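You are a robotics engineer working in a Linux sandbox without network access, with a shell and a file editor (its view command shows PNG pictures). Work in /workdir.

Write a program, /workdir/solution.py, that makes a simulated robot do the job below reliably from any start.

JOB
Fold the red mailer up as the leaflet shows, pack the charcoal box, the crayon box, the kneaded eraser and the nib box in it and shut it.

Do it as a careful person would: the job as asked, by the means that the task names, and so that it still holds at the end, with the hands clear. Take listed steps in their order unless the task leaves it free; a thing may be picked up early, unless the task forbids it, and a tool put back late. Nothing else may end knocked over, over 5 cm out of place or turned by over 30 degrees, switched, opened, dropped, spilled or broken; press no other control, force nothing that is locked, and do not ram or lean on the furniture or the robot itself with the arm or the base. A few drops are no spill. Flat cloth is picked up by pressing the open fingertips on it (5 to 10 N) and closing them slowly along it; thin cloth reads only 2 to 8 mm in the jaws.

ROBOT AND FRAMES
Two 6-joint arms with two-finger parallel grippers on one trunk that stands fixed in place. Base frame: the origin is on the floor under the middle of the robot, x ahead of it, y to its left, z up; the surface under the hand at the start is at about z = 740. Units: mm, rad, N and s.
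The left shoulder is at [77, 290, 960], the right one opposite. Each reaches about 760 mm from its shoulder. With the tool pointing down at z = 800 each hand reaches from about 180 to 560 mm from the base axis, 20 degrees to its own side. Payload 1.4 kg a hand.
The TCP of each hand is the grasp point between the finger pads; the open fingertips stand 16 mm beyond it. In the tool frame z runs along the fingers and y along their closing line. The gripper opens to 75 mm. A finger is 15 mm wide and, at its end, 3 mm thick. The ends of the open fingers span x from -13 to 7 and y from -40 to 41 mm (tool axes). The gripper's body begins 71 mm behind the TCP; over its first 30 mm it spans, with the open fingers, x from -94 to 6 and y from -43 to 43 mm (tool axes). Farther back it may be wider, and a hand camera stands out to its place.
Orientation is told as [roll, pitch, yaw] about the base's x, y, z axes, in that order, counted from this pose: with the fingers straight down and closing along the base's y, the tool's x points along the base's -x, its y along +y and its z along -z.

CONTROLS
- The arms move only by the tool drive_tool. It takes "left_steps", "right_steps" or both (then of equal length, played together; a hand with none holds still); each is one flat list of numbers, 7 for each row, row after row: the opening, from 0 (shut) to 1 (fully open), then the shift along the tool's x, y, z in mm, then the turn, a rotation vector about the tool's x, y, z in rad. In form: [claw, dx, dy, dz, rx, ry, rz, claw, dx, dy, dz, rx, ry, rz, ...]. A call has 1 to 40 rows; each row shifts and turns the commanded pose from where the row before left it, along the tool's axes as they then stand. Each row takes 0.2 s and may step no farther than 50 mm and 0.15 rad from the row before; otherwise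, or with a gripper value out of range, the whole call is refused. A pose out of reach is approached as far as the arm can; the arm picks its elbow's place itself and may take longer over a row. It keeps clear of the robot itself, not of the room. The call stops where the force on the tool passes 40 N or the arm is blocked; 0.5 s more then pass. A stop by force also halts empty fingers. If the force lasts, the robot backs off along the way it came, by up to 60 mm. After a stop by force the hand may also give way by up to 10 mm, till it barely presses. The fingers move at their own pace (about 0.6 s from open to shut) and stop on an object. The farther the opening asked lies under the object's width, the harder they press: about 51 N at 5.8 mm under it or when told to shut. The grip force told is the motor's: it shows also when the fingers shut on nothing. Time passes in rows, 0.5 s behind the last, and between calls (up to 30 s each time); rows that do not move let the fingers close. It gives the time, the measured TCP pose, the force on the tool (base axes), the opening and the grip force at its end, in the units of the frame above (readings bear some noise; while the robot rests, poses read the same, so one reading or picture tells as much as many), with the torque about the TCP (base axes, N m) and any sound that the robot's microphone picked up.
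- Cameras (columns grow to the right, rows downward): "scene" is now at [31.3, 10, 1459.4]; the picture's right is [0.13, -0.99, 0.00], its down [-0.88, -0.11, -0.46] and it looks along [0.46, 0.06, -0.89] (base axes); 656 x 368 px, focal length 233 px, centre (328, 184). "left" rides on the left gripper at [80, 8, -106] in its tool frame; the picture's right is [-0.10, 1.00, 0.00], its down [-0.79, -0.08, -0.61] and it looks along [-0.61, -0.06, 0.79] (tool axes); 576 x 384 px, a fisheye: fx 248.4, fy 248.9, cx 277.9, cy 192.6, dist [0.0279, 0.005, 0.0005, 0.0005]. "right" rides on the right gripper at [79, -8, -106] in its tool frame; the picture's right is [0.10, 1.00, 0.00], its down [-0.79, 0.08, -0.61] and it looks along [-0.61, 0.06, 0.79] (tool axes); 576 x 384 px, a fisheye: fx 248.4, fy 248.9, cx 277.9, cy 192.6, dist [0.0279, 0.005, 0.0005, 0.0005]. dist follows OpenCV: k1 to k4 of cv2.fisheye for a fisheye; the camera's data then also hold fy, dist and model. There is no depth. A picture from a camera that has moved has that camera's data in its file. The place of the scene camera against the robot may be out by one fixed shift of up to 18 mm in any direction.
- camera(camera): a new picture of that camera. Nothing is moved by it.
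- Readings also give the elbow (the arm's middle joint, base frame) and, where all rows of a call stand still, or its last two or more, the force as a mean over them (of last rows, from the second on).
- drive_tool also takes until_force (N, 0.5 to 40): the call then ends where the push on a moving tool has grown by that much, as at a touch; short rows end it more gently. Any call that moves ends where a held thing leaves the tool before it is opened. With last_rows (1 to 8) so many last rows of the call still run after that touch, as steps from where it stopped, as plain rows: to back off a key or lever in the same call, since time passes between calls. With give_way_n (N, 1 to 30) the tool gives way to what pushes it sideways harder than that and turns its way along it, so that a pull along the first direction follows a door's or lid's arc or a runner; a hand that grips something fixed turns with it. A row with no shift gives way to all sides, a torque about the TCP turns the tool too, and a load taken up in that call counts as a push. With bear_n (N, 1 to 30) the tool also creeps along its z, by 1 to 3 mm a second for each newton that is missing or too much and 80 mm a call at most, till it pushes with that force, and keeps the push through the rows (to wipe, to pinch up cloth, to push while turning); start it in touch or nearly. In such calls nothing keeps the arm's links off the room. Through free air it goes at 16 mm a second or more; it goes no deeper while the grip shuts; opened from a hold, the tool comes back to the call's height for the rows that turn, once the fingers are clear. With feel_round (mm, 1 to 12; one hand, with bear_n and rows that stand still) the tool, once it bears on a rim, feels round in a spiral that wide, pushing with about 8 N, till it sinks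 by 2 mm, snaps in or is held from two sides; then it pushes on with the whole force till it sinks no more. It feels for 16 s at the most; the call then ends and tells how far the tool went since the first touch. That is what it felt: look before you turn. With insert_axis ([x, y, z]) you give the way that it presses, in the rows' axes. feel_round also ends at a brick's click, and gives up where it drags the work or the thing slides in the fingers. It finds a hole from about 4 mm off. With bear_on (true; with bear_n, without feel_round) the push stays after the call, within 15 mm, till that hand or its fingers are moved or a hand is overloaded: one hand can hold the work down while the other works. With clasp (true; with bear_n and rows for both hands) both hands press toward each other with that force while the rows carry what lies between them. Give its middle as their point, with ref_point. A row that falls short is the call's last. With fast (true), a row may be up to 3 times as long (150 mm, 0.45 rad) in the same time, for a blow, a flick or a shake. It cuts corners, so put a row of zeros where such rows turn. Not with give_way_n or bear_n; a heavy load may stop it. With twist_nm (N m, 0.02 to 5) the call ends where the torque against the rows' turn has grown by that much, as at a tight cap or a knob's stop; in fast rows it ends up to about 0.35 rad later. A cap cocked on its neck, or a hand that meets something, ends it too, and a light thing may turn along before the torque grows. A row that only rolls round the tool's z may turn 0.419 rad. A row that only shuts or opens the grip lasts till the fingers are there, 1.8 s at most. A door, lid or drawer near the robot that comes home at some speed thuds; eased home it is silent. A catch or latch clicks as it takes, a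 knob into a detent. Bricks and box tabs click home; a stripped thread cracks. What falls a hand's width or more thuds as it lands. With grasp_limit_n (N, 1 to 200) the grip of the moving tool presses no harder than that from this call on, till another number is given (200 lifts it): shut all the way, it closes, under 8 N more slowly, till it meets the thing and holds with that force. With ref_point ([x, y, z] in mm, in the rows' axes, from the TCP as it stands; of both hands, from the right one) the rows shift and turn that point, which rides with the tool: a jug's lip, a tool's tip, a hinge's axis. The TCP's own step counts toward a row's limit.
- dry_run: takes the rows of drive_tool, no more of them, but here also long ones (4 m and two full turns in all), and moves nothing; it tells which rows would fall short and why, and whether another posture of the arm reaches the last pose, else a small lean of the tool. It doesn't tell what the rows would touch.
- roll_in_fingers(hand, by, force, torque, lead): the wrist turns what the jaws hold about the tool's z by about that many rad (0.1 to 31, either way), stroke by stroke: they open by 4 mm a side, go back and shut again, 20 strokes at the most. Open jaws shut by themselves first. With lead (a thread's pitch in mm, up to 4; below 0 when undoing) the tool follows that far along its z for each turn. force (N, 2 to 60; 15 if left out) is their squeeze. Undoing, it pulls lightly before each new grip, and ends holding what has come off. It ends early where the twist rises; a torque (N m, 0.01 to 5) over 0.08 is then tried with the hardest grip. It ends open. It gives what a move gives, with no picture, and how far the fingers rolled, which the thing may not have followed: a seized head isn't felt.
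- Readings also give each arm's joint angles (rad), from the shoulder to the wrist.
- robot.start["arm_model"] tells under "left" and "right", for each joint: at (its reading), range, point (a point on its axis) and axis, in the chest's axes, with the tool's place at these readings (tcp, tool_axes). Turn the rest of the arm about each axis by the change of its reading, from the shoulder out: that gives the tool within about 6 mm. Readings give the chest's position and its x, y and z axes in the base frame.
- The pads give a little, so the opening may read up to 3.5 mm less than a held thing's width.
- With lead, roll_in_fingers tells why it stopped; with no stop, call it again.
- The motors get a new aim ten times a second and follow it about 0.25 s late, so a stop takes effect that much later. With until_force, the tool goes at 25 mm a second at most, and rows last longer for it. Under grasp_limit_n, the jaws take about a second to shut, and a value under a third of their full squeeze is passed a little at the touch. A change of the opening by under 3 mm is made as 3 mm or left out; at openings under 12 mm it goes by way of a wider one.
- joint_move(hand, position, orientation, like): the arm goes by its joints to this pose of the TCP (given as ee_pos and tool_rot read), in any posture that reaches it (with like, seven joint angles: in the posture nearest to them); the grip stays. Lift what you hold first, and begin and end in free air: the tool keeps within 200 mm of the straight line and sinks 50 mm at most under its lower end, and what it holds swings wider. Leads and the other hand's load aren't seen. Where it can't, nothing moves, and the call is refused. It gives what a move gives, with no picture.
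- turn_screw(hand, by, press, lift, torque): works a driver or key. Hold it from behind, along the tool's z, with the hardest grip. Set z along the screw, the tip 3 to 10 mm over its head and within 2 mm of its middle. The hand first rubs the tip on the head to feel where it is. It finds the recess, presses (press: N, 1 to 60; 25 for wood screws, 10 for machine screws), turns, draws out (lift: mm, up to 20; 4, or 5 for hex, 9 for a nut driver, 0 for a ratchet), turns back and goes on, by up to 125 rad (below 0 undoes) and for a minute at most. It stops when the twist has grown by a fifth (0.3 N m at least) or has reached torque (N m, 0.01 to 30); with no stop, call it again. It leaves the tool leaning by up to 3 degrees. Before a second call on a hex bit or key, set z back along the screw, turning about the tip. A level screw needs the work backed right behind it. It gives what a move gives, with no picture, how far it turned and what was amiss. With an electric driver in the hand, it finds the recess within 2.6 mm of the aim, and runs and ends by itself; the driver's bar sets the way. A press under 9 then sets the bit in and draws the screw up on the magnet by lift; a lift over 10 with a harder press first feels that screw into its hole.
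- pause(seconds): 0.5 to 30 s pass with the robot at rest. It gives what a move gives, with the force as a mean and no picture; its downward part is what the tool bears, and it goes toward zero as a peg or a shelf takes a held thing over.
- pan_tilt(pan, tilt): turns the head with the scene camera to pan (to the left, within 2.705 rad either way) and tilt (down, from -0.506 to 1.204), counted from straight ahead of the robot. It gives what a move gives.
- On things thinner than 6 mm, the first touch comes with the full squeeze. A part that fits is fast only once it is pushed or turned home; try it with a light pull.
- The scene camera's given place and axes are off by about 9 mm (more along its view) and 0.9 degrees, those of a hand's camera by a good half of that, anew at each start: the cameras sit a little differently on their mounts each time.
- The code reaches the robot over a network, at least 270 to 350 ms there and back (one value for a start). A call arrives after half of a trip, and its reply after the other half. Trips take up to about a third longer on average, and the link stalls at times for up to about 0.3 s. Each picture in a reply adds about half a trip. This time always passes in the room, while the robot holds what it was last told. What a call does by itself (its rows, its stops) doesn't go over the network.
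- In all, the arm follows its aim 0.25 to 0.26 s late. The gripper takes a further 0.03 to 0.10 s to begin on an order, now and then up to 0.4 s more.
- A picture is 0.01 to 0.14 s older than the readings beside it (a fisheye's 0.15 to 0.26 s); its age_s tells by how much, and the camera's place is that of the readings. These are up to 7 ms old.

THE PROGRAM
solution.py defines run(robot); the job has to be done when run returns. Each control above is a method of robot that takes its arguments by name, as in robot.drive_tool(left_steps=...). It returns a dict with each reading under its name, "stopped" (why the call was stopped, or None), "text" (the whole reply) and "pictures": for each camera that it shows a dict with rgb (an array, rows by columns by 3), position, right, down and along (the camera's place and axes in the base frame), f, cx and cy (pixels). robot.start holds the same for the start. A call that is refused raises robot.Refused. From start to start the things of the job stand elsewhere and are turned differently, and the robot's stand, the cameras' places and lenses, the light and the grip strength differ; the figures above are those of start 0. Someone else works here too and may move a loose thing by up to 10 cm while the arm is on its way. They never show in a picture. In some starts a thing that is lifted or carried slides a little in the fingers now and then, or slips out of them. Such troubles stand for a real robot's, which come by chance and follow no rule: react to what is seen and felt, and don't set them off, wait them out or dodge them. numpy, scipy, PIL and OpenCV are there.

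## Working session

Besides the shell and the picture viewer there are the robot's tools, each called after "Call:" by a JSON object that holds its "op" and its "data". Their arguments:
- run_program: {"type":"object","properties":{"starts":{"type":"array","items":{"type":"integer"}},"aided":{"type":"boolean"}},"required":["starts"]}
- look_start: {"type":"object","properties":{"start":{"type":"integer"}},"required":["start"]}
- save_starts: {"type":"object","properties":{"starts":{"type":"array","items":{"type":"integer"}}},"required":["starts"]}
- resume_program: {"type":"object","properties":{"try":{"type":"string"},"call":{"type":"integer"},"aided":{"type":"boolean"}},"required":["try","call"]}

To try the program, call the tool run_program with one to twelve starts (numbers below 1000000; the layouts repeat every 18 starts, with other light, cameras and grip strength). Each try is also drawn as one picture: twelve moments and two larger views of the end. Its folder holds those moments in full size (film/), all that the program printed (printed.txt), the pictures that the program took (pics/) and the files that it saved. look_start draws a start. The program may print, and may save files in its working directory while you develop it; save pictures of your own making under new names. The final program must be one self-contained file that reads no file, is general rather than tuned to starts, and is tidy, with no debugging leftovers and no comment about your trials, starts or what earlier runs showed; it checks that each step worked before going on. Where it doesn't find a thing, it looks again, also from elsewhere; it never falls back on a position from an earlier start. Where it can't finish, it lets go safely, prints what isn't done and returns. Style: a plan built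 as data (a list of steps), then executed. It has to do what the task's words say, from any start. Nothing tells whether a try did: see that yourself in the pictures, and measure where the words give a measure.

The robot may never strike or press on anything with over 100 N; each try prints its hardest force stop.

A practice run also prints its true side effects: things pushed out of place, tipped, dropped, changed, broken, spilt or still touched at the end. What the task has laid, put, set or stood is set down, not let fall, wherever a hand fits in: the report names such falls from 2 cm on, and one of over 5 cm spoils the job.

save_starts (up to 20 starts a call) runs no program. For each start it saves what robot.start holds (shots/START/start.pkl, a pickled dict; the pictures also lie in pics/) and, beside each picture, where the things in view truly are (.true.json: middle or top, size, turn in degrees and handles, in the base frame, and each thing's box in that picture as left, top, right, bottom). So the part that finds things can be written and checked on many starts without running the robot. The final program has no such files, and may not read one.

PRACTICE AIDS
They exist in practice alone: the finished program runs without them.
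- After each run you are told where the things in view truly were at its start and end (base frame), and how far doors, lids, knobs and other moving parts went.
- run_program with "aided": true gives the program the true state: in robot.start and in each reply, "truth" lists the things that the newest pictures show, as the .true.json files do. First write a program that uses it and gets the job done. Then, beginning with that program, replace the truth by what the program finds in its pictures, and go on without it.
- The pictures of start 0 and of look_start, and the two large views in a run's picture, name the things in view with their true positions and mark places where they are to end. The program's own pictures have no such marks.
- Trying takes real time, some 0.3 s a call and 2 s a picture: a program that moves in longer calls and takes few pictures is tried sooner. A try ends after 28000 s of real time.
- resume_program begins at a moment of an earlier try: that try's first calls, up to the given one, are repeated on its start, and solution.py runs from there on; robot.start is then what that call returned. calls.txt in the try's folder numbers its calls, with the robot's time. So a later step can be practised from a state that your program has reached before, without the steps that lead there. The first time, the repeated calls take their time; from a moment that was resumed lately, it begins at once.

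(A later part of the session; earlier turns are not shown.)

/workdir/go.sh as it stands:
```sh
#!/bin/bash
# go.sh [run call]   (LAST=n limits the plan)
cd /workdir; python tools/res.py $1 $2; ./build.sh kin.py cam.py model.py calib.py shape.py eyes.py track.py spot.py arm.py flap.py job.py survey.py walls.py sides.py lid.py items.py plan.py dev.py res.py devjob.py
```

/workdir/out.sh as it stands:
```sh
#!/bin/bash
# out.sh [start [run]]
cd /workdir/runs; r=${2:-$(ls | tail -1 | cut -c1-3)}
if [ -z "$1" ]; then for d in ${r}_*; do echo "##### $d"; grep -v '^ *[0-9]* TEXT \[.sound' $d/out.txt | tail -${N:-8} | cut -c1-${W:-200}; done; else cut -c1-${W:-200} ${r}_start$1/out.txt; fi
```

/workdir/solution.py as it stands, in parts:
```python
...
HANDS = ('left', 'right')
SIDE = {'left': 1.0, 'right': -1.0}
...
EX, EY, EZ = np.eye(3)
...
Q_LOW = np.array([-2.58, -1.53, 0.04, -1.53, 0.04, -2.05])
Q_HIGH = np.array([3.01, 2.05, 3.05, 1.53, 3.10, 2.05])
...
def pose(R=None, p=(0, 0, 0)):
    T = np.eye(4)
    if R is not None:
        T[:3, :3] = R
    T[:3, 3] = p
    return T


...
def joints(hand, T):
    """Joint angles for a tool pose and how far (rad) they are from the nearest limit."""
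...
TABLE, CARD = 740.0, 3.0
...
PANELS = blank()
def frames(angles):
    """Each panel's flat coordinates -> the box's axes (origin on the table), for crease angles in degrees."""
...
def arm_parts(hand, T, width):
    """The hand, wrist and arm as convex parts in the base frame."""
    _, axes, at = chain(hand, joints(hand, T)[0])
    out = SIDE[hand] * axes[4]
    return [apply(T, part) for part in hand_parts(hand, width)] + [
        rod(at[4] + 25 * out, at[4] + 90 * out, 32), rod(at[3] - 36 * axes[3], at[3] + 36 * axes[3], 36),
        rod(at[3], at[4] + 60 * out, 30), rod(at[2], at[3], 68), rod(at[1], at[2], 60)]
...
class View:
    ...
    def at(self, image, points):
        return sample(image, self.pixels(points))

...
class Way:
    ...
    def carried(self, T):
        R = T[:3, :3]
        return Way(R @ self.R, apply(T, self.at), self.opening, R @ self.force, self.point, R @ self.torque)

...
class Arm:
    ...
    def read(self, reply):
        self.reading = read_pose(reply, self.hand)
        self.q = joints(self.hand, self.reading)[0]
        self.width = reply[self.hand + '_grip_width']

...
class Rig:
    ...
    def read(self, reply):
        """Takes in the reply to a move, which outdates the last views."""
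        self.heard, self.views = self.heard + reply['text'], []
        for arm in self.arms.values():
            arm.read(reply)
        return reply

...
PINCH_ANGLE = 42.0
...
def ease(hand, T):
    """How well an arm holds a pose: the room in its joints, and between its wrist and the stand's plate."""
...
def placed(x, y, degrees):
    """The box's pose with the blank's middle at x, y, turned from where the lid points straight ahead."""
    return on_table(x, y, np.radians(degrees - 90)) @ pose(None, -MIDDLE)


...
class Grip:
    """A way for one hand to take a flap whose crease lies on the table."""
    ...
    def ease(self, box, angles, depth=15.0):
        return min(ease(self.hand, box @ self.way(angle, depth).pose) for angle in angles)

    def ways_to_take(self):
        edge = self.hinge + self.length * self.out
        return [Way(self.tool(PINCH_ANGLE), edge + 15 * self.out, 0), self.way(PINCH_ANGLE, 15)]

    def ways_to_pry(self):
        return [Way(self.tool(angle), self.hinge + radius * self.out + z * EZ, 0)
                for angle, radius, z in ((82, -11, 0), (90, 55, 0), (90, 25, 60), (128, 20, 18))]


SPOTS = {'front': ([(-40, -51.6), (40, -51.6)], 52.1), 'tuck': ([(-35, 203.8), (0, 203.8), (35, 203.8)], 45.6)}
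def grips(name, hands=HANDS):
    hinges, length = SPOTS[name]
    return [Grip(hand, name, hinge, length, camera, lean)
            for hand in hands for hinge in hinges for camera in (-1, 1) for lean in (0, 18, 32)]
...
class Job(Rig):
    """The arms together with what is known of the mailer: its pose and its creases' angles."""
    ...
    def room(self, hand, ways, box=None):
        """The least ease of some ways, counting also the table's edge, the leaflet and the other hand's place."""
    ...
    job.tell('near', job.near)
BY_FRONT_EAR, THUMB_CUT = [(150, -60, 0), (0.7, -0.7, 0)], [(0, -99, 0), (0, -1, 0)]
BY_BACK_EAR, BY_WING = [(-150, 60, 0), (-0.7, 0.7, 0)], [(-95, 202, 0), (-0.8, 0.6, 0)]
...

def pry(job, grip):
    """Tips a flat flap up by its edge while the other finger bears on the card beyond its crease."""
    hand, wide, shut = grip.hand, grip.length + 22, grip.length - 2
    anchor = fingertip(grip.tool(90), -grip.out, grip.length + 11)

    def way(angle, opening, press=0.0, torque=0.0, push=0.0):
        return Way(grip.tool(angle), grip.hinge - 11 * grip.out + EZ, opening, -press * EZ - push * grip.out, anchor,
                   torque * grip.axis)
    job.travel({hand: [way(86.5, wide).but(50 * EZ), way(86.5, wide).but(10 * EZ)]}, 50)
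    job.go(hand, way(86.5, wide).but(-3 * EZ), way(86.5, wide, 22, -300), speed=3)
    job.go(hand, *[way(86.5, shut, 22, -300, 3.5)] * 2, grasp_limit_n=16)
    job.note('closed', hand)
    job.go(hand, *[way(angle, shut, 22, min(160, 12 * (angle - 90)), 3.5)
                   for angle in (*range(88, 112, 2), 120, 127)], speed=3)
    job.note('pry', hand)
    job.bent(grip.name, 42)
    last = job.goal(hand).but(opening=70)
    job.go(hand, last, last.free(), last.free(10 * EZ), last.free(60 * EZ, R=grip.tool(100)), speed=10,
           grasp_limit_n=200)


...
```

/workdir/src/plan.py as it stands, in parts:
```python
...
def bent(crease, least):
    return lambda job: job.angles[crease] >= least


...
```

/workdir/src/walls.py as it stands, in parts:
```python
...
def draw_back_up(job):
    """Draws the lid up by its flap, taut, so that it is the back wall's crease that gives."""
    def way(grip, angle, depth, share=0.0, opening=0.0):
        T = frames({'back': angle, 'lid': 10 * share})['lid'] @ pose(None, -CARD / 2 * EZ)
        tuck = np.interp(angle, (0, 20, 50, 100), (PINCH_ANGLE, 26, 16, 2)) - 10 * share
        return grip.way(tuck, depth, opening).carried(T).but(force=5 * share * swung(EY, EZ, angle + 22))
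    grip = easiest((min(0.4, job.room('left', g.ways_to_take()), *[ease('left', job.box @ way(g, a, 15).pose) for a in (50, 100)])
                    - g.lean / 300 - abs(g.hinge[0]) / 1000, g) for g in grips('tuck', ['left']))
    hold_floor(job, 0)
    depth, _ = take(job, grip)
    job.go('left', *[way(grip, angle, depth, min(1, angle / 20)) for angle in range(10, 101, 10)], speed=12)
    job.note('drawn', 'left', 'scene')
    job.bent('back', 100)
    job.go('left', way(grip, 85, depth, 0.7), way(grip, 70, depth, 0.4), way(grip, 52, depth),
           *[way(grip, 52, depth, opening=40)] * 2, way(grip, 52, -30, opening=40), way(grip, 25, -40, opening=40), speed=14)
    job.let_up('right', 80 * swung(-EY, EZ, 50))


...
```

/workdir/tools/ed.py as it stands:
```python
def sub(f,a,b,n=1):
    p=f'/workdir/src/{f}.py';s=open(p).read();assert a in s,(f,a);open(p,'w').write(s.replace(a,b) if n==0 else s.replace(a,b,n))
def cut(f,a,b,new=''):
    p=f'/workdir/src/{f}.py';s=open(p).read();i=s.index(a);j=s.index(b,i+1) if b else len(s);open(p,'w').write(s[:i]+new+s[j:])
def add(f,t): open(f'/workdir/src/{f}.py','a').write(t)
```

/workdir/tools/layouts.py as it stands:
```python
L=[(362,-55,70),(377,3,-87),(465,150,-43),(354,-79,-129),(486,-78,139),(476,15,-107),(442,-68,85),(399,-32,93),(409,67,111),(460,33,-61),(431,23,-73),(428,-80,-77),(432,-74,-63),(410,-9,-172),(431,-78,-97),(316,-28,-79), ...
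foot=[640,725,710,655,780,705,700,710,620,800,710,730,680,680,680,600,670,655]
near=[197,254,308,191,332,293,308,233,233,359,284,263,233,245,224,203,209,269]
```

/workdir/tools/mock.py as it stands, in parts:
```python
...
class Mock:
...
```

```bash
cd /workdir && cat > /tmp/f.py <<'EOF'
import sys;sys.path.insert(0,'/workdir/tools')
from view import *
os.chdir('/tmp');g={};exec(compile(open('/workdir/solution.py').read(),'/workdir/solution.py','exec'),g);P=print;globals().update(g)
x=Job(Mock(g,1));x.far=700;x.near=200
def way(grip, angle, depth, share=0.0, opening=0.0):
    T = frames({'back': angle, 'lid': 10 * share})['lid'] @ pose(None, -CARD / 2 * EZ)
    tuck = np.interp(angle, (0, 20, 50, 100), (PINCH_ANGLE, 26, 16, 2)) - 10 * share
    return grip.way(tuck, depth, opening).carried(T)
for X in (360,440,510):
  x.box=placed(X,-75,100);x.far=X+245
  for G in grips('tuck',['left']):
    r=x.room('left',G.ways_to_take())
    if r>0.1 and G.hinge[0]==0: P(X,G.camera,G.lean,round(r,2),*[joints('left',x.box@way(G,a,15).pose)[0].round(1) for a in (50,75,100)])
EOF
python /tmp/f.py
```

```text
360 [-1. -0. -0.] 0 0.44 [0.5 0.3 1.9 0.7 1.2 0.7] [0.7 0.7 1.1 1.3 1.5 0.9] [0.9 1.2 0.2 1.9 1.7 1. ]
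360 [-1. -0. -0.] 18 0.24 [0.6 0.1 2.1 0.4 1.5 0.9] [0.8 0.5 1.4 1.  1.8 1. ] [1.  1.2 0.2 1.8 1.9 1.1]
440 [-1. -0. -0.] 0 0.71 [0.4 0.6 1.5 0.9 1.2 0.6] [0.6 1.2 0.2 1.7 1.5 0.8] [0.8 1.2 0.2 1.8 1.7 0.9]
440 [-1. -0. -0.] 18 0.64 [0.5 0.3 1.8 0.5 1.5 0.8] [0.7 0.7 1.  1.1 1.7 0.9] [0.8 1.2 0.2 1.7 1.9 1. ]
440 [-1. -0. -0.] 32 0.42 [0.6 0.2 2.1 0.2 1.7 0.8] [0.8 0.5 1.3 0.8 2.  0.9] [0.9 1.2 0.2 1.6 2.2 1. ]
510 [-1. -0. -0.] 0 0.52 [0.3 0.9 0.9 1.1 1.2 0.6] [0.5 1.2 0.2 1.6 1.5 0.7] [0.7 1.3 0.2 1.8 1.7 0.9]
510 [-1. -0. -0.] 18 0.86 [0.4 0.6 1.5 0.6 1.4 0.7] [0.6 1.1 0.2 1.5 1.7 0.8] [0.8 1.2 0.2 1.7 1.9 0.9]
510 [-1. -0. -0.] 32 0.7 [0.5 0.4 1.8 0.3 1.6 0.8] [0.7 0.8 0.9 0.9 1.9 0.8] [0.8 1.2 0.2 1.5 2.1 0.9]
```

```bash
cd /workdir && cat > /tmp/f.py <<'EOF'
import sys;sys.path.insert(0,'/workdir/tools')
from view import *
os.chdir('/tmp');g={};exec(compile(open('/workdir/solution.py').read(),'/workdir/solution.py','exec'),g);P=print;globals().update(g)
x=Job(Mock(g,1));x.far=700;x.near=200
def way(grip, angle, slope):
    T = frames({'back': angle})['lid'] @ pose(None, -CARD / 2 * EZ)
    return grip.way(slope-angle, 15, 0).carried(T)
for X in (360,440,480,510):
  x.box=placed(X,-75,100);x.far=X+245
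  for lean in (18,32,42):
    G=Grip('left','tuck',(-35,203.8),45.6,-1,lean)
    P(X,G.lean,round(x.room('left',G.ways_to_take()),2),{s:max([0]+[a for a in range(30,125,5) if ease('left',x.box@way(G,a,s).pose)>0.12]) for s in (50,60,70,80)})
EOF
python /tmp/f.py
```

```text
360 18 -0.06 {50: 120, 60: 120, 70: 120, 80: 120}
360 32 -0.41 {50: 120, 60: 120, 70: 120, 80: 120}
360 42 -0.77 {50: 120, 60: 120, 70: 120, 80: 120}
440 18 0.49 {50: 120, 60: 120, 70: 120, 80: 90}
440 32 0.26 {50: 120, 60: 120, 70: 120, 80: 110}
440 42 -0.09 {50: 120, 60: 120, 70: 120, 80: 120}
480 18 0.66 {50: 120, 60: 120, 70: 100, 80: 80}
480 32 0.45 {50: 120, 60: 120, 70: 120, 80: 100}
480 42 0.12 {50: 120, 60: 120, 70: 120, 80: 110}
510 18 0.8 {50: 120, 60: 115, 70: 90, 80: 70}
510 32 0.57 {50: 120, 60: 120, 70: 110, 80: 90}
510 42 0.25 {50: 120, 60: 120, 70: 120, 80: 100}
```

```bash
cd /workdir && python - <<'EOF'
import sys;sys.path.insert(0,'/workdir/tools')
from ed import *
sub('walls',"'lid': 10 * share}","'lid': 5 * share}")
sub('walls',"(PINCH_ANGLE, 26, 16, 2)) - 10 * share","(PINCH_ANGLE, 26, 16, -28)) - 5 * share")
sub('walls',"for a in (50, 100)]","for a in (50, 96)]")
sub('walls',"range(10, 101, 10)","range(12, 97, 12)")
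sub('walls',"job.bent('back', 100)","job.bent('back', 96)")
EOF
LAST=10 ./go.sh; for i in 4 9 8 15; do LAST=10 python tools/check.py $i 2>&1 | grep -v " card \| LID \|park:\|stand_aside" | cut -c1-170|tail -12; done
```

```text
ok 61 calls 221 s
ok 73 calls 243 s
27 lift_edge:1223/pry:1171/play:742 ['left'] arms 99 upper upper stand 15 cam low 33 f+2 room 0.79 far -208
28 lift_edge:1223/pry:1172/play:742 ['left'] arms 99 upper upper stand 18 cam low 36 f+2 room 0.80 far -210
ok 67 calls 236 s
22 push_round:1159/play:742 ['left', 'right'] arms 99 upper upper stand 13 body low 39 f+2 room 0.36 far -30
23 home:949/play:742 ['left', 'right'] arms 99 upper upper stand 15 body low 120 f+2 room 0.33 far -42
ok 71 calls 237 s
```

Call:
{"op": "run_program", "data": {"starts": [3,8,9,13], "aided": true}}

```text
start 3: the program ran to its end; ended at 497 s after 194 calls; force stops 0; side effects: none; picture: runs/078_start3/film.png
truly, at the start (base frame, mm): red mailer middle [354.0, -79.0, 741.0], turned -129.0 degrees; charcoal box middle [334.0, 308.0, 748.0], turned 150.0 degrees; red mailer inside top [358.0, -82.0, 743.0], turned -129.0 degrees; crayon box middle [348.0, -361.0, 748.0], turned 146.0 degrees; kneaded eraser middle [543.0, 112.0, 748.0], turned -139.0 degrees; nib box middle [482.0, -359.0, 748.0], turned 24.0 degrees; red mailer right back ear middle [341.0, -219.0, 741.0], turned to 0.0 degrees (shut 90.0, open 0.0); red mailer right wall top middle [258.0, -200.0, 741.0], turned to -0.0 degrees (shut 90.0, open 0.0); red mailer right outer wall middle [277.0, -177.0, 741.0], turned to -0.0 degrees (shut 90.0, open 0.0); red mailer right inner wall middle [240.0, -223.0, 741.0], turned to -0.0 degrees (shut 90.0, open 0.0); red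 mailer right lid wing middle [410.0, -259.0, 741.0], turned to 0.0 degrees (shut 90.0, open 0.0); red mailer right front ear middle [221.0, -123.0, 741.0], turned to -0.0 degrees (shut 90.0, open 0.0); red mailer back wall middle [416.0, -128.0, 741.0], turned to -0.0 degrees (shut 90.0, open 0.0); red mailer lid middle [475.0, -175.0, 741.0], turned to -0.0 degrees (shut 90.0, open 0.0); red mailer front wall middle [294.0, -31.0, 741.0], turned to 0.0 degrees (shut 90.0, open 0.0); red mailer left front ear middle [368.0, 60.0, 741.0], turned to -0.0 degrees (shut 90.0, open 0.0)
truly, at the end (base frame, mm): red mailer middle [408.0, -32.0, 741.0], turned -68.0 degrees; charcoal box middle [334.0, 308.0, 748.0], turned 150.0 degrees; red mailer inside top [411.0, -30.0, 743.0], turned -68.0 degrees; crayon box middle [372.0, -383.0, 748.0], turned -179.0 degrees; kneaded eraser middle [531.0, 218.0, 748.0], turned -30.0 degrees; nib box middle [482.0, -359.0, 748.0], turned 24.0 degrees; red mailer right front ear middle [391.0, -165.0, 762.0], turned to 0.0 degrees (shut 90.0, open 0.0); red mailer left lid wing middle [428.0, 92.0, 844.0], turned to 0.1 degrees (shut 90.0, open 0.0); red mailer left inner wall middle [338.0, 138.0, 742.0], turned to -0.0 degrees (shut 90.0, open 0.0); red mailer right inner wall middle [477.0, -202.0, 742.0], turned to 0.0 degrees (shut 90.0, open 0.0); red mailer right wall top middle [466.0, -175.0, 742.0], turned to -0.0 degrees (shut 90.0, open 0.0); red mailer left wall top middle [349.0, 112.0, 742.0], turned to -0.1 degrees (shut 90.0, open 0.0); red mailer right outer wall middle [455.0, -147.0, 742.0], turned to 0.2 degrees (shut 90.0, open 0.0); red mailer left back ear middle [419.0, 99.0, 766.0], turned to -13.4 degrees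 (shut 90.0, open 0.0); red mailer right lid wing middle [509.0, -105.0, 844.0], turned to 0.1 degrees (shut 90.0, open 0.0); red mailer left outer wall middle [360.0, 84.0, 742.0], turned to 0.3 degrees (shut 90.0, open 0.0)
truly, parts that move: red mailer right back ear turns from 90 (shut) to 0 (open) degrees: 0 at the start, -27.9 to 0.1 on the way, -13.4 at the end; red mailer right wall top turns from 90 (shut) to 0 (open) degrees: -0 at the start, -0 to -0 on the way, -0 at the end; red mailer right outer wall turns from 90 (shut) to 0 (open) degrees: -0 at the start, -0 to 0.5 on the way, 0.2 at the end; red mailer right inner wall turns from 90 (shut) to 0 (open) degrees: -0 at the start, -0 to 0.1 on the way, 0 at the end; red mailer right lid wing turns from 90 (shut) to 0 (open) degrees: 0 at the start, 0 to 0.1 on the way, 0.1 at the end; red mailer right front ear turns from 90 (shut) to 0 (open) degrees: -0 at the start, -0 to -0 on the way, 0 at the end; red mailer back wall turns from 90 (shut) to 0 (open) degrees: -0 at the start, -0 to 146.5 on the way, 82.2 at the end; red mailer lid turns from 90 (shut) to 0 (open) degrees: -0 at the start, -13 to 4.7 on the way, -0.5 at the end

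start 8: the program ran to its end; ended at 328 s after 149 calls; force stops 0; side effects: none; picture: runs/078_start8/film.png
truly, at the start (base frame, mm): red mailer middle [409.0, 67.0, 741.0], turned 111.0 degrees; charcoal box middle [368.0, 353.0, 748.0], turned 37.0 degrees; red mailer inside top [405.0, 65.0, 743.0], turned 111.0 degrees; crayon box middle [407.0, -269.0, 748.0], turned 60.0 degrees; kneaded eraser middle [481.0, 293.0, 748.0], turned 76.0 degrees; nib box middle [485.0, -312.0, 748.0], turned -100.0 degrees; red mailer left lid wing middle [302.0, -88.0, 741.0], turned to 0.0 degrees (shut 90.0, open 0.0); red mailer right inner wall middle [343.0, 239.0, 741.0], turned to 0.0 degrees (shut 90.0, open 0.0); red mailer right wall top middle [353.0, 211.0, 741.0], turned to 0.0 degrees (shut 90.0, open 0.0); red mailer right outer wall middle [364.0, 184.0, 741.0], turned to -0.0 degrees (shut 90.0, open 0.0); red mailer left back ear middle [379.0, -70.0, 741.0], turned to 0.0 degrees (shut 90.0, open 0.0); red mailer right back ear middle [295.0, 149.0, 741.0], turned to 0.0 degrees (shut 90.0, open 0.0); red mailer right front ear middle [438.0, 204.0, 741.0], turned to -0.0 degrees (shut 90.0, open 0.0); red mailer lid middle [264.0, 12.0, 741.0], turned to -0.0 degrees (shut 90.0, open 0.0); red mailer left outer wall middle [453.0, -50.0, 741.0], turned to -0.0 degrees (shut 90.0, open 0.0); red mailer left wall top middle [464.0, -78.0, 741.0], turned to -0.0 degrees (shut 90.0, open 0.0)
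truly, at the end (base frame, mm): red mailer middle [375.0, -105.0, 742.0], turned 22.0 degrees; charcoal box middle [368.0, 353.0, 748.0], turned 37.0 degrees; red mailer inside top [373.0, -102.0, 743.0], turned 22.0 degrees; crayon box middle [398.0, -376.0, 748.0], turned 0.0 degrees; kneaded eraser middle [481.0, 293.0, 748.0], turned 76.0 degrees; nib box middle [485.0, -312.0, 748.0], turned -100.0 degrees; red mailer left front ear middle [294.0, -220.0, 742.0], turned to 0.0 degrees (shut 90.0, open 0.0); red mailer front wall middle [404.0, -177.0, 742.0], turned to -0.0 degrees (shut 90.0, open 0.0); red mailer left outer wall middle [259.0, -152.0, 742.0], turned to -0.0 degrees (shut 90.0, open 0.0); red mailer left wall top middle [231.0, -163.0, 742.0], turned to -0.0 degrees (shut 90.0, open 0.0); red mailer left inner wall middle [204.0, -174.0, 742.0], turned to 0.1 degrees (shut 90.0, open 0.0); red mailer tuck flap middle [290.0, 106.0, 742.0], turned to 0.0 degrees (shut 90.0, open 0.0); red mailer right front ear middle [512.0, -133.0, 742.0], turned to 0.0 degrees (shut 90.0, open 0.0); red mailer right lid wing middle [415.0, 78.0, 742.0], turned to 0.0 degrees (shut 90.0, open 0.0); red mailer left back ear middle [237.0, -78.0, 742.0], turned to 0.0 degrees (shut 90.0, open 0.0); red mailer back wall middle [345.0, -33.0, 742.0], turned to -0.0 degrees (shut 90.0, open 0.0)
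truly, parts that move: red mailer left lid wing turns from 90 (shut) to 0 (open) degrees: 0 at the start, 0 to 0 on the way, 0 at the end; red mailer right inner wall turns from 90 (shut) to 0 (open) degrees: 0 at the start, 0 to 0 on the way, 0 at the end; red mailer right wall top turns from 90 (shut) to 0 (open) degrees: 0 at the start, 0 to 0 on the way, -0 at the end; red mailer right outer wall turns from 90 (shut) to 0 (open) degrees: -0 at the start, -0 to -0 on the way, 0 at the end; red mailer left back ear turns from 90 (shut) to 0 (open) degrees: 0 at the start, 0 to 0 on the way, 0 at the end; red mailer right back ear turns from 90 (shut) to 0 (open) degrees: 0 at the start, 0 to 0.3 on the way, 0.3 at the end; red mailer right front ear turns from 90 (shut) to 0 (open) degrees: -0 at the start, -0 to -0 on the way, 0 at the end; red mailer lid turns from 90 (shut) to 0 (open) degrees: -0 at the start, -0 to -0 on the way, 0 at the end

start 9: the program ran to its end; ended at 409 s after 177 calls; force stops 0; side effects: none; picture: runs/078_start9/film.png
truly, at the start (base frame, mm): red mailer middle [460.0, 33.0, 741.0], turned -61.0 degrees; charcoal box middle [580.0, 281.0, 748.0], turned 8.0 degrees; red mailer inside top [463.0, 35.0, 743.0], turned -61.0 degrees; crayon box middle [564.0, -234.0, 748.0], turned 174.0 degrees; kneaded eraser middle [702.0, 268.0, 748.0], turned -73.0 degrees; nib box middle [554.0, -408.0, 748.0], turned -143.0 degrees; red mailer left inner wall middle [371.0, 194.0, 741.0], turned to -0.0 degrees (shut 90.0, open 0.0); red mailer left wall top middle [385.0, 168.0, 741.0], turned to -0.0 degrees (shut 90.0, open 0.0); red mailer left outer wall middle [399.0, 142.0, 741.0], turned to -0.0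 degrees (shut 90.0, open 0.0); red mailer left front ear middle [336.0, 98.0, 741.0], turned to -0.0 degrees (shut 90.0, open 0.0); red mailer right front ear middle [450.0, -107.0, 741.0], turned to -0.0 degrees (shut 90.0, open 0.0); red mailer left back ear middle [470.0, 173.0, 741.0], turned to 0.0 degrees (shut 90.0, open 0.0); red mailer front wall middle [392.0, -5.0, 741.0], turned to 0.0 degrees (shut 90.0, open 0.0); red mailer right outer wall middle [520.0, -76.0, 741.0], turned to -0.0 degrees (shut 90.0, open 0.0); red mailer right wall top middle [535.0, -103.0, 741.0], turned to -0.0 degrees (shut 90.0, open 0.0); red mailer left lid wing middle [544.0, 201.0, 741.0], turned to 0.0 degrees (shut 90.0, open 0.0)
truly, at the end (base frame, mm): red mailer middle [495.0, -119.0, 742.0], turned 0.0 degrees; charcoal box middle [576.0, 282.0, 748.0], turned 7.0 degrees; red mailer inside top [495.0, -115.0, 743.0], turned 0.0 degrees; crayon box middle [624.0, -294.0, 748.0], turned -149.0 degrees; kneaded eraser middle [479.0, 299.0, 748.0], turned -180.0 degrees; nib box middle [554.0, -408.0, 748.0], turned -143.0 degrees; red mailer left front ear middle [377.0, -195.0, 742.0], turned to 0.0 degrees (shut 90.0, open 0.0); red mailer front wall middle [494.0, -197.0, 742.0], turned to 0.0 degrees (shut 90.0, open 0.0); red mailer left outer wall middle [370.0, -118.0, 742.0], turned to 0.0 degrees (shut 90.0, open 0.0); red mailer left wall top middle [340.0, -118.0, 742.0], turned to 0.0 degrees (shut 90.0, open 0.0); red mailer left inner wall middle [311.0, -118.0, 742.0], turned to 0.0 degrees (shut 90.0, open 0.0); red mailer tuck flap middle [496.0, 108.0, 742.0], turned to 0.0 degrees (shut 90.0, open 0.0); red mailer left back ear middle [378.0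, -42.0, 742.0], turned to 0.0 degrees (shut 90.0, open 0.0); red mailer left lid wing middle [390.0, 37.0, 742.0], turned to 0.0 degrees (shut 90.0, open 0.0); red mailer right front ear middle [611.0, -197.0, 742.0], turned to 0.0 degrees (shut 90.0, open 0.0); red mailer back wall middle [495.0, -41.0, 742.0], turned to -0.0 degrees (shut 90.0, open 0.0)
truly, parts that move: red mailer left inner wall turns from 90 (shut) to 0 (open) degrees: -0 at the start, -0 to -0 on the way, 0 at the end; red mailer left wall top turns from 90 (shut) to 0 (open) degrees: -0 at the start, -0 to -0 on the way, 0 at the end; red mailer left outer wall turns from 90 (shut) to 0 (open) degrees: -0 at the start, -0 to -0 on the way, 0 at the end; red mailer left front ear turns from 90 (shut) to 0 (open) degrees: -0 at the start, -0 to -0 on the way, 0 at the end; red mailer right front ear turns from 90 (shut) to 0 (open) degrees: -0 at the start, -0 to -0 on the way, 0 at the end; red mailer left back ear turns from 90 (shut) to 0 (open) degrees: 0 at the start, 0 to 0 on the way, 0 at the end; red mailer front wall turns from 90 (shut) to 0 (open) degrees: 0 at the start, 0 to 0 on the way, 0 at the end; red mailer right outer wall turns from 90 (shut) to 0 (open) degrees: -0 at the start, -0 to -0 on the way, 0 at the end

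start 13: the program ran to its end; ended at 637 s after 232 calls; force stops 1, the hardest at 40 N; side effects: none; picture: runs/078_start13/film.png
truly, at the start (base frame, mm): red mailer middle [410.0, -9.0, 741.0], turned -172.0 degrees; charcoal box middle [511.0, 220.0, 748.0], turned -67.0 degrees; red mailer inside top [411.0, -13.0, 743.0], turned -172.0 degrees; crayon box middle [605.0, -222.0, 748.0], turned 176.0 degrees; kneaded eraser middle [362.0, 239.0, 748.0], turned -34.0 degrees; nib box middle [453.0, -325.0, 748.0], turned -81.0 degrees; red mailer right back ear middle [305.0, -102.0, 741.0], turned to 0.0 degrees (shut 90.0, open 0.0); red mailer right lid wing middle [327.0, -178.0, 741.0], turned to 0.0 degrees (shut 90.0, open 0.0); red mailer right outer wall middle [286.0, -27.0, 741.0], turned to -0.0 degrees (shut 90.0, open 0.0); red mailer right wall top middle [257.0, -31.0, 741.0], turned to -0.0 degrees (shut 90.0, open 0.0); red mailer front wall middle [399.0, 68.0, 741.0], turned to 0.0 degrees (shut 90.0, open 0.0); red mailer right inner wall middle [228.0, -35.0, 741.0], turned to -0.0 degrees (shut 90.0, open 0.0); red mailer back wall middle [421.0, -87.0, 741.0], turned to -0.0 degrees (shut 90.0, open 0.0); red mailer lid middle [432.0, -162.0, 741.0], turned to -0.0 degrees (shut 90.0, open 0.0); red mailer right front ear middle [283.0, 50.0, 741.0], turned to -0.0 degrees (shut 90.0, open 0.0); red mailer tuck flap middle [442.0, -234.0, 741.0], turned to -0.0 degrees (shut 90.0, open 0.0)
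truly, at the end (base frame, mm): red mailer middle [404.0, -2.0, 741.0], turned -90.0 degrees; charcoal box middle [511.0, 220.0, 748.0], turned -67.0 degrees; red mailer inside top [408.0, -2.0, 743.0], turned -90.0 degrees; crayon box middle [599.0, -279.0, 748.0], turned -150.0 degrees; kneaded eraser middle [381.0, 305.0, 748.0], turned 2.0 degrees; nib box middle [463.0, -357.0, 748.0], turned 31.0 degrees; red mailer right inner wall middle [403.0, -185.0, 742.0], turned to 0.0 degrees (shut 90.0, open 0.0); red mailer left inner wall middle [405.0, 182.0, 742.0], turned to -0.0 degrees (shut 90.0, open 0.0); red mailer right wall top middle [403.0, -157.0, 742.0], turned to 0.1 degrees (shut 90.0, open 0.0); red mailer right front ear middle [337.0, -119.0, 762.0], turned to 0.0 degrees (shut 90.0, open 0.0); red mailer left wall top middle [405.0, 153.0, 742.0], turned to -0.1 degrees (shut 90.0, open 0.0); red mailer left front ear middle [339.0, 116.0, 762.0], turned to -0.0 degrees (shut 90.0, open 0.0); red mailer right lid wing middle [471.0, -108.0, 844.0], turned to 0.1 degrees (shut 90.0, open 0.0); red mailer left lid wing middle [472.0, 104.0, 844.0], turned to 0.1 degrees (shut 90.0, open 0.0); red mailer right outer wall middle [403.0, -127.0, 742.0], turned to 0.3 degrees (shut 90.0, open 0.0); red mailer left outer wall middle [405.0, 123.0, 742.0], turned to 0.3 degrees (shut 90.0, open 0.0)
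truly, parts that move: red mailer right back ear turns from 90 (shut) to 0 (open) degrees: 0 at the start, -63.9 to 0.1 on the way, -34 at the end; red mailer right lid wing turns from 90 (shut) to 0 (open) degrees: 0 at the start, 0 to 0.1 on the way, 0.1 at the end; red mailer right outer wall turns from 90 (shut) to 0 (open) degrees: -0 at the start, -0 to 0.6 on the way, 0.3 at the end; red mailer right wall top turns from 90 (shut) to 0 (open) degrees: -0 at the start, -0 to 0.1 on the way, 0.1 at the end; red mailer front wall turns from 90 (shut) to 0 (open) degrees: 0 at the start, 0 to 95.8 on the way, 54.5 at the end; red mailer right inner wall turns from 90 (shut) to 0 (open) degrees: -0 at the start, -0 to -0 on the way, 0 at the end; red mailer back wall turns from 90 (shut) to 0 (open) degrees: -0 at the start, -0 to 156.4 on the way, 86.6 at the end; red mailer lid turns from 90 (shut) to 0 (open) degrees: -0 at the start, -26.3 to 5.1 on the way, -10.7 at the end
```

```bash
cd /workdir; for s in 3 8 9 13; do echo "#### $s"; W=140 ./out.sh $s | awk '/slide the/{p=1} p{print}' | grep -v "closed\|^==" | head -30; done
```

```text
#### 3
  85 pushed l off [-3  2  1] F [0 0 0] w 0.0 | true [ -7  -7 -10]  
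  86 pushed r off [-1 -1 -1] F [ 0  0 -1] w 0.0 | true [ -7  -7 -10]  
  92 look q 0.92 moved [ -7  -8 -10]  | true [0 1 1]  
  95 pushed l off [-1  0 -1] F [0 0 1] w 0.0 | true [ 18  28 -36]  
  96 pushed r off [1 2 1] F [ 1  0 -2] w 0.0 | true [ 18  28 -36]  
 102 look q 0.93 moved [ 16  28 -37]  | true [1 2 1]  
 104 pushed l off [-1  0 -1] F [0 0 0] w 0.0 | true [  2  -3 -19]  
 105 pushed r off [1 3 2] F [ 1  0 -1] w 0.0 | true [  2  -3 -19]  
 111 look q 0.93 moved [  0  -3 -19]  | true [2 1 0]  
 113 pushed l off [-1  1 -2] F [0 0 1] w 0.0 | true [13  2 -6]  
 114 pushed r off [1 3 2] F [ 1  0 -2] w 0.0 | true [13  2 -6]  
 120 look q 0.93 moved [11  1 -6]  | true [1 1 0]  
 125 pry r off [-3 -1 -1] F [  0   3 -21] w 54.7 | true [2 2 0]  {'front': 18}
 131 look q 0.93 moved [0 2 0] {'front': 17} | true [2 0 0]  
 136 pry l off [-5  9 -2] F [  0  -4 -20] w 44.6 | true [1 3 0]  {'tuck': 43}
 142 look q 0.92 moved [0 1 0] {'tuck': 16} | true [2 1 0]  {'tuck': 18}
 146 taken l off [8 1 5] F [ 1 -2 -3] w 2.1 | true [1 1 1]  {'lid': 3, 'tuck': 37}
 148 drawn l off [6 7 1] F [-1 -3  4] w 2.3 | true [1 1 1]  {'tuck': -25, 'back': 94}
 155 look q 0.86 moved [-1  0  1] {'back': 37, 'lid': 6, 'tuck': 1, 'wing R': 3} ERR lid +5 | true [2 2 1]  {'lid': 0, 'tuck': 2}
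 159 under l off [-1  3 -6] F [ 0 -1 -1] w 0.0 | true [2 2 1]  {'back': 53}
 161 110 l off [-1  1 -4] F [ 0 -4 -1] w 0.0 | true [2 2 1]  {'back': 109}
 164 164 l off [ 0  8 12] F [  1  -8 -20] w 0.0 | true [2 2 1]  {'back ear R': -28, 'lid': -13, 'tuck': -3, 'back ear L': -28, 'back': 146}
 171 look q 0.85 moved [2 1 0] {'back': 82, 'lid': 2, 'tuck': -4, 'back ear L': -14, 'back ear R': -11} | true [2 0 0]  {'lid': -1, 'back ea
 173 taken r off [1 3 6] F [ 0  0 -2] w 2.5 | true [-4  6  1] z 3 tilt 3 {'front': 37, 'back': 83}
 176 97 r off [1 5 2] F [ 0 -1 -3] w 2.5 | true [-3  5  2]  {'front': 96}
 185 look q 0.87 moved [-5  3  1] {'front': 54} | true [2 0 0]  {'front': 54}
 194 look q 0.92 moved [-1 -3  0] {'back': 82, 'lid': -1, 'wing R': 1} | true [1 1 0]  
DONE
cpu 43
#### 8
  73 pushed l off [3 0 2] F [ 0 -1 -1] w 0.0 | true [-9 32 14]  
  74 pushed r off [-1  1 -1] F [0 0 1] w 0.0 | true [-9 32 14]  
  80 look q 0.90 moved [-8 32 14]  | true [-1  0  0]  
  82 pushed l off [-3 -1 -2] F [ 1  0 -2] w 0.0 | true [-17  -1  12]  
  83 pushed r off [2 0 0] F [ 0  0 -1] w 0.0 | true [-17  -1  12]  
  89 look q 0.91 moved [-17   0  12]  | true [-1  0  0]  
  91 pushed l off [-5  1 -1] F [ 1  0 -1] w 0.0 | true [-19  -2  12]  
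  92 pushed r off [0 1 0] F [0 0 1] w 0.0 | true [-19  -2  12]  
  98 look q 0.91 moved [-18  -1  11]  | true [-2 -1  0]  
 100 pushed l off [ 0 -1 -1] F [ 0  0 -1] w 0.0 | true [-18   0  12]  
 101 pushed r off [1 1 0] F [0 0 0] w 0.0 | true [-18   0  12]  
 107 look q 0.91 moved [-18   1  11]  | true [-2 -1  0]  
 109 pushed l off [-7  3 -2] F [ 1  0 -1] w 0.0 | true [-17   1  12]  
 110 pushed r off [ 2  0 -1] F [ 0  0 -1] w 0.0 | true [-17   1  12]  
 116 look q 0.91 moved [-16   2  12]  | true [-2  0  0]  
 118 pushed l off [-7  4 -2] F [1 0 0] w 0.0 | true [-18   1  12]  
 119 pushed r off [ 0  2 -1] F [ 0  0 -1] w 0.0 | true [-18   1  12]  
 125 look q 0.91 moved [-17   2  11]  | true [-1  0  0]  
 127 pushed l off [-8  4 -2] F [1 0 0] w 0.0 | true [-17   1  12]  
 128 pushed r off [2 1 0] F [0 0 0] w 0.0 | true [-17   1  12]  
 134 look q 0.91 moved [-16   2  12]  | true [-1 -1  0]  
 136 pushed l off [-1  1 -1] F [0 0 1] w 0.0 | true [-18   1  12]  
 137 pushed r off [ 1  2 -1] F [0 0 0] w 0.0 | true [-18   1  12]  
 143 look q 0.91 moved [-17   2  12]  | true [-1 -1  0]  
FAILED slide the mailer round
cpu 27
#### 9
 101 pushed l off [-2  0  1] F [0 0 0] w 0.0 | true [-76  19 -49]  
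 102 pushed r off [-2 -1 -2] F [ 1  0 -1] w 0.0 | true [-76  19 -49]  
 108 look q 0.91 moved [-75  20 -49]  | true [ 0 -2  0]  
 110 pushed l off [-3 -2  1] F [ 0  0 -2] w 0.0 | true [-43   8 -35]  
 111 pushed r off [2 0 0] F [0 0 0] w 0.0 | true [-43   8 -35]  
 117 look q 0.92 moved [-41   9 -35]  | true [-1 -2 -1]  
 119 pushed l off [-3  0  0] F [0 0 0] w 0.0 | true [-18 -12 -18]  
 120 pushed r off [ 0 -2  1] F [ 2  1 -2] w 0.0 | true [-18 -12 -18]  
 126 look q 0.92 moved [-17 -11 -18]  | true [ 0 -1  0]  
 128 pushed l off [-4 -4  1] F [ 0  0 -1] w 0.0 | true [-16 -12 -17]  
 129 pushed r off [0 1 0] F [ 0  0 -1] w 0.0 | true [-16 -12 -17]  
 135 look q 0.92 moved [-15 -11 -17]  | true [-1 -2 -1]  
 137 pushed l off [-4 -4  1] F [ 0  0 -2] w 0.0 | true [-12 -15 -14]  
 138 pushed r off [ 1 -1  1] F [ 1  0 -1] w 0.0 | true [-12 -15 -14]  
 144 look q 0.93 moved [-12 -14 -14]  | true [ 0 -1  0]  
 146 pushed l off [-1 -2  1] F [ 0  0 -2] w 0.0 | true [-11 -14 -13]  
 147 pushed r off [ 0 -1  0] F [ 1  0 -1] w 0.0 | true [-11 -14 -13]  
 153 look q 0.93 moved [-10 -13 -13]  | true [-1 -1  0]  
 155 pushed l off [-4 -5  0] F [ 0  0 -3] w 0.0 | true [-10 -14 -12]  
 156 pushed r off [1 0 1] F [ 1  0 -1] w 0.0 | true [-10 -14 -12]  
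 162 look q 0.93 moved [-10 -13 -12]  | true [0 0 0]  
 164 pushed l off [-3 -5  0] F [ 0  0 -4] w 0.0 | true [ -9 -13 -10]  
 165 pushed r off [1 0 1] F [ 1  0 -1] w 0.0 | true [ -9 -13 -10]  
 171 look q 0.93 moved [ -8 -12 -11]  | true [0 0 0]  
FAILED slide the mailer round
cpu 54
#### 13
  97 TEXT ['stopped in row 37 (left hand): the force on the tool passed its limit at 40']
slide the mailer round: a move was cut short: stopped in row 37 (left hand): the force on the tool passed its limit at 40 N (the readings ar
    ['push_round:1155', 'move:1872', 'move:733', 'play:751']
 106 look q 0.89 moved [ 36  -8 -45]  | true [-1  1  0]  
 109 pushed l off [0 0 0] F [0 0 0] w 0.0 | true [18 42 41]  
 110 pushed r off [-1  0 -1] F [0 0 1] w 0.0 | true [18 42 41]  
 116 look q 0.89 moved [19 44 40]  | true [-1  0  0]  
 119 pushed l off [2 1 0] F [ 1 -1 -1] w 0.0 | true [-13  45  21]  
 120 pushed r off [-1 -1 -1] F [0 0 1] w 0.0 | true [-13  45  21]  
 126 look q 0.92 moved [-13  47  21]  | true [-1 -1 -1]  
 128 pushed l off [-34  17  -2] F [ 4 -2 -3] w 0.0 | true [-10   8   5]  
 129 pushed r off [-1  0 -1] F [0 0 0] w 0.0 | true [-10   8   5]  
 135 look q 0.94 moved [-10   8   5]  | true [ 0 -2  0]  
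 140 pry r off [-1 -4  0] F [ -1   4 -21] w 53.0 | true [ 0 -2  0]  {'front': 43}
 146 look q 0.93 moved [ 0  5 -1] {'front': 17} | true [ 0 -2  0]  {'front': 18}
 151 pry l off [-4  8 -1] F [  0  -3 -21] w 46.0 | true [0 2 0]  {'tuck': 43}
 157 look q 0.93 moved [0 0 0] {'tuck': 17} | true [ 0 -2 -1]  {'tuck': 19}
 161 taken l off [ 5 -3  4] F [ 0  0 -1] w 2.3 | true [ 0 -2 -1]  {'tuck': 37, 'lid': 3}
 163 drawn l off [ 2  6 -1] F [ 0 -3  4] w 2.3 | true [ 0 -2  0]  {'tuck': -24, 'back': 93}
 170 look q 0.68 moved [1 3 0] {'front': 57, 'back': 3, 'lid': -2, 'tuck': 4, 'front ear L': 35, 'outer L': 3, 'front ear R': 10, 'outer R':
 174 taken l off [ 0  1 -1] F [ 0 -1 -1] w 0.0 | true [ 34 108   7] z 3 tilt 3 {'back': 43, 'front': 14}
draw the back wall up: the flap was missed
    ['draw_back_up:1239', 'take:1197']
 184 look q 0.80 moved [ 34 108   6] {'front': 23, 'back': 42, 'lid': 0, 'tuck': 4} | true [ 0 -1  0]  
 188 under l off [ 1  2 -3] F [ 0 -1 -1] w 0.0 | true [ 0 -1  0]  {'back': 54}
 190 110 l off [ 0  1 -1] F [ 0 -4 -1] w 0.0 | true [ 0 -1  0]  {'back': 106}
 193 164 l off [ 1  4 13] F [  1 -10 -23] w 0.0 | true [ 1 -1  0]  {'tuck': -3, 'lid': -26, 'back ear R': -64, 'back': 156, 'back ear L': -6
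 200 look q 0.88 moved [ 4 -1 -1] {'front': 14, 'back': 84, 'lid': -6, 'tuck': -4, 'back ear L': -33, 'wing L': 1, 'back ear R': -32, 'wing 
 202 taken r off [3 1 6] F [ 0  0 -2] w 2.3 | true [-4  4  1] z 3 tilt 3 {'front': 37}
 205 97 r off [5 3 4] F [-1 -1 -2] w 2.3 | true [-2  3  2]  {'front': 96}
```

```bash
cd /workdir && python - <<'EOF'
import sys;sys.path.insert(0,'/workdir/tools')
from ed import *
cut('walls','BY_FRONT_EAR','def pry(','LIFTED, SLIDE_ANGLE = 9.0, 70.0\n\n\n')
cut('flap',"SPOTS = ",None,'''SPOTS = {'front': ([(-40, -51.6), (40, -51.6)], 52.1), 'tuck': ([(-35, 203.8), (0, 203.8), (35, 203.8)], 45.6),
         **{name + tag: ([(s * x, y)], length) for tag, s in ((' L', -1), (' R', 1)) for name, x, y, length in (
             ('front ear', 94.8, -73, 46.7), ('back ear', 94.8, 73, 46.7), ('wing', 86.9, 164, 43.1))}}


def grips(name, hands=HANDS):
    hinges, length = SPOTS[name]
    return [Grip(hand, name, hinge + 4 * camera * PANELS[name][2][:2], length, camera, lean)
            for hand in hands for hinge in hinges for camera in (-1, 1) for lean in (0, 18, 32)]
''')
EOF
./go.sh; cat > /tmp/f.py <<'EOF'
import sys;sys.path.insert(0,'/workdir/tools')
from view import *
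from layouts import *
os.chdir('/tmp');g={'push_round':0};exec(compile(open('/workdir/solution.py').read(),'/workdir/solution.py','exec'),g);P=print;globals().update(g)
x=Job(Mock(g,1))
def why(hand,ways,box):
    o=[]
    for k,way in enumerate(w.carried(box) for w in ways):
        X,y,z=np.vstack(arm_parts(hand, way.pose, 0)[:-2]).T;q,r=joints(hand,way.pose);j=np.minimum(q-Q_LOW,Q_HIGH-q)
        o+=[(round(v,2),'%s@%d'%(n,k)) for v,n in (((way.at[0]-x.near)/100,'near'),((x.far-(X-0.15*(z-TABLE)).max())/100,'far'),((220+(y*SIDE[hand]).min())/100,'side'),(j.min(),'j%d'%(j.argmin()+1)),(r+.006,'reach'),(ease(hand,way.pose)+.012,'plate'))]
    return min(o)
for st,b in ((4,(463,-104,139)),(9,(491,50,-61)),(9,(504,-44,-40)),(16,(419,-73,-39)),(2,(489,176,-43)),(13,(415,-44,-172))):
    x.far,x.near=foot[st],near[st];B=placed(b[0],b[1],b[2]+90);o=[]
    for n in SPOTS:
        for G in grips(n)+[Grip(G.hand,n,G.hinge[:2],G.length,G.camera@G.axis,-20) for G in grips(n) if G.lean==0]:
            t,p=why(G.hand,G.ways_to_take(),B),why(G.hand,G.ways_to_pry(),B);o.append((min(t[0],p[0]),n,G.hand[0],G.lean,int(G.camera@G.axis),'%.2f %s'%t,'%.2f %s'%p))
    P(st,b);[P('  ',*v) for v in sorted(o)[::-1][:4]]
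EOF
python /tmp/f.py
```

```text
4 (463, -104, 139)
   0.12 front ear R r 32 -1 0.12 side@0 0.37 plate@3
   0.12 front l 32 -1 0.12 plate@0 0.44 reach@2
   0.04 tuck r 18 1 0.04 near@0 0.08 near@1
   0.04 tuck r 0 1 0.04 near@0 0.08 near@1
9 (491, 50, -61)
   0.6 front ear R r 32 1 0.60 j5@0 0.75 near@0
   0.31 front ear R r 18 1 0.31 reach@0 0.57 reach@3
   0.13 front l 32 1 0.13 plate@0 0.26 near@1
   0.13 back ear L l 32 -1 0.40 j4@0 0.13 reach@3
9 (504, -44, -40)
   0.09 back ear L r 32 -1 0.09 side@0 0.37 reach@3
   -0.14 front r -20 -1 0.15 j6@0 -0.14 j4@3
   -0.2 front r -20 -1 -0.20 plate@0 -0.12 j4@3
   -0.23 front r 32 1 -0.10 plate@0 -0.23 j4@3
16 (419, -73, -39)
   0.13 tuck l 32 -1 0.13 reach@0 0.60 reach@1
   0.04 front ear R r 32 1 0.04 j4@0 0.45 j3@3
   0.03 front r 18 1 0.03 plate@0 0.14 j4@3
   -0.03 back ear L r 18 -1 -0.03 side@0 0.48 reach@3
2 (489, 176, -43)
   0.56 front l 32 1 0.56 plate@0 0.62 reach@3
   0.44 front l 18 1 0.44 near@0 0.52 near@1
   0.3 front l 18 1 0.58 reach@0 0.30 reach@3
   0.27 front l 0 1 0.44 near@0 0.27 reach@3
13 (415, -44, -172)
   0.65 tuck r 18 1 0.65 j5@0 0.81 j5@3
   0.62 tuck r 32 1 0.62 j5@0 0.80 j5@3
   0.62 tuck r 18 1 0.62 reach@0 0.74 plate@3
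   0.61 tuck r 32 1 0.61 j5@0 0.75 j3@0
```

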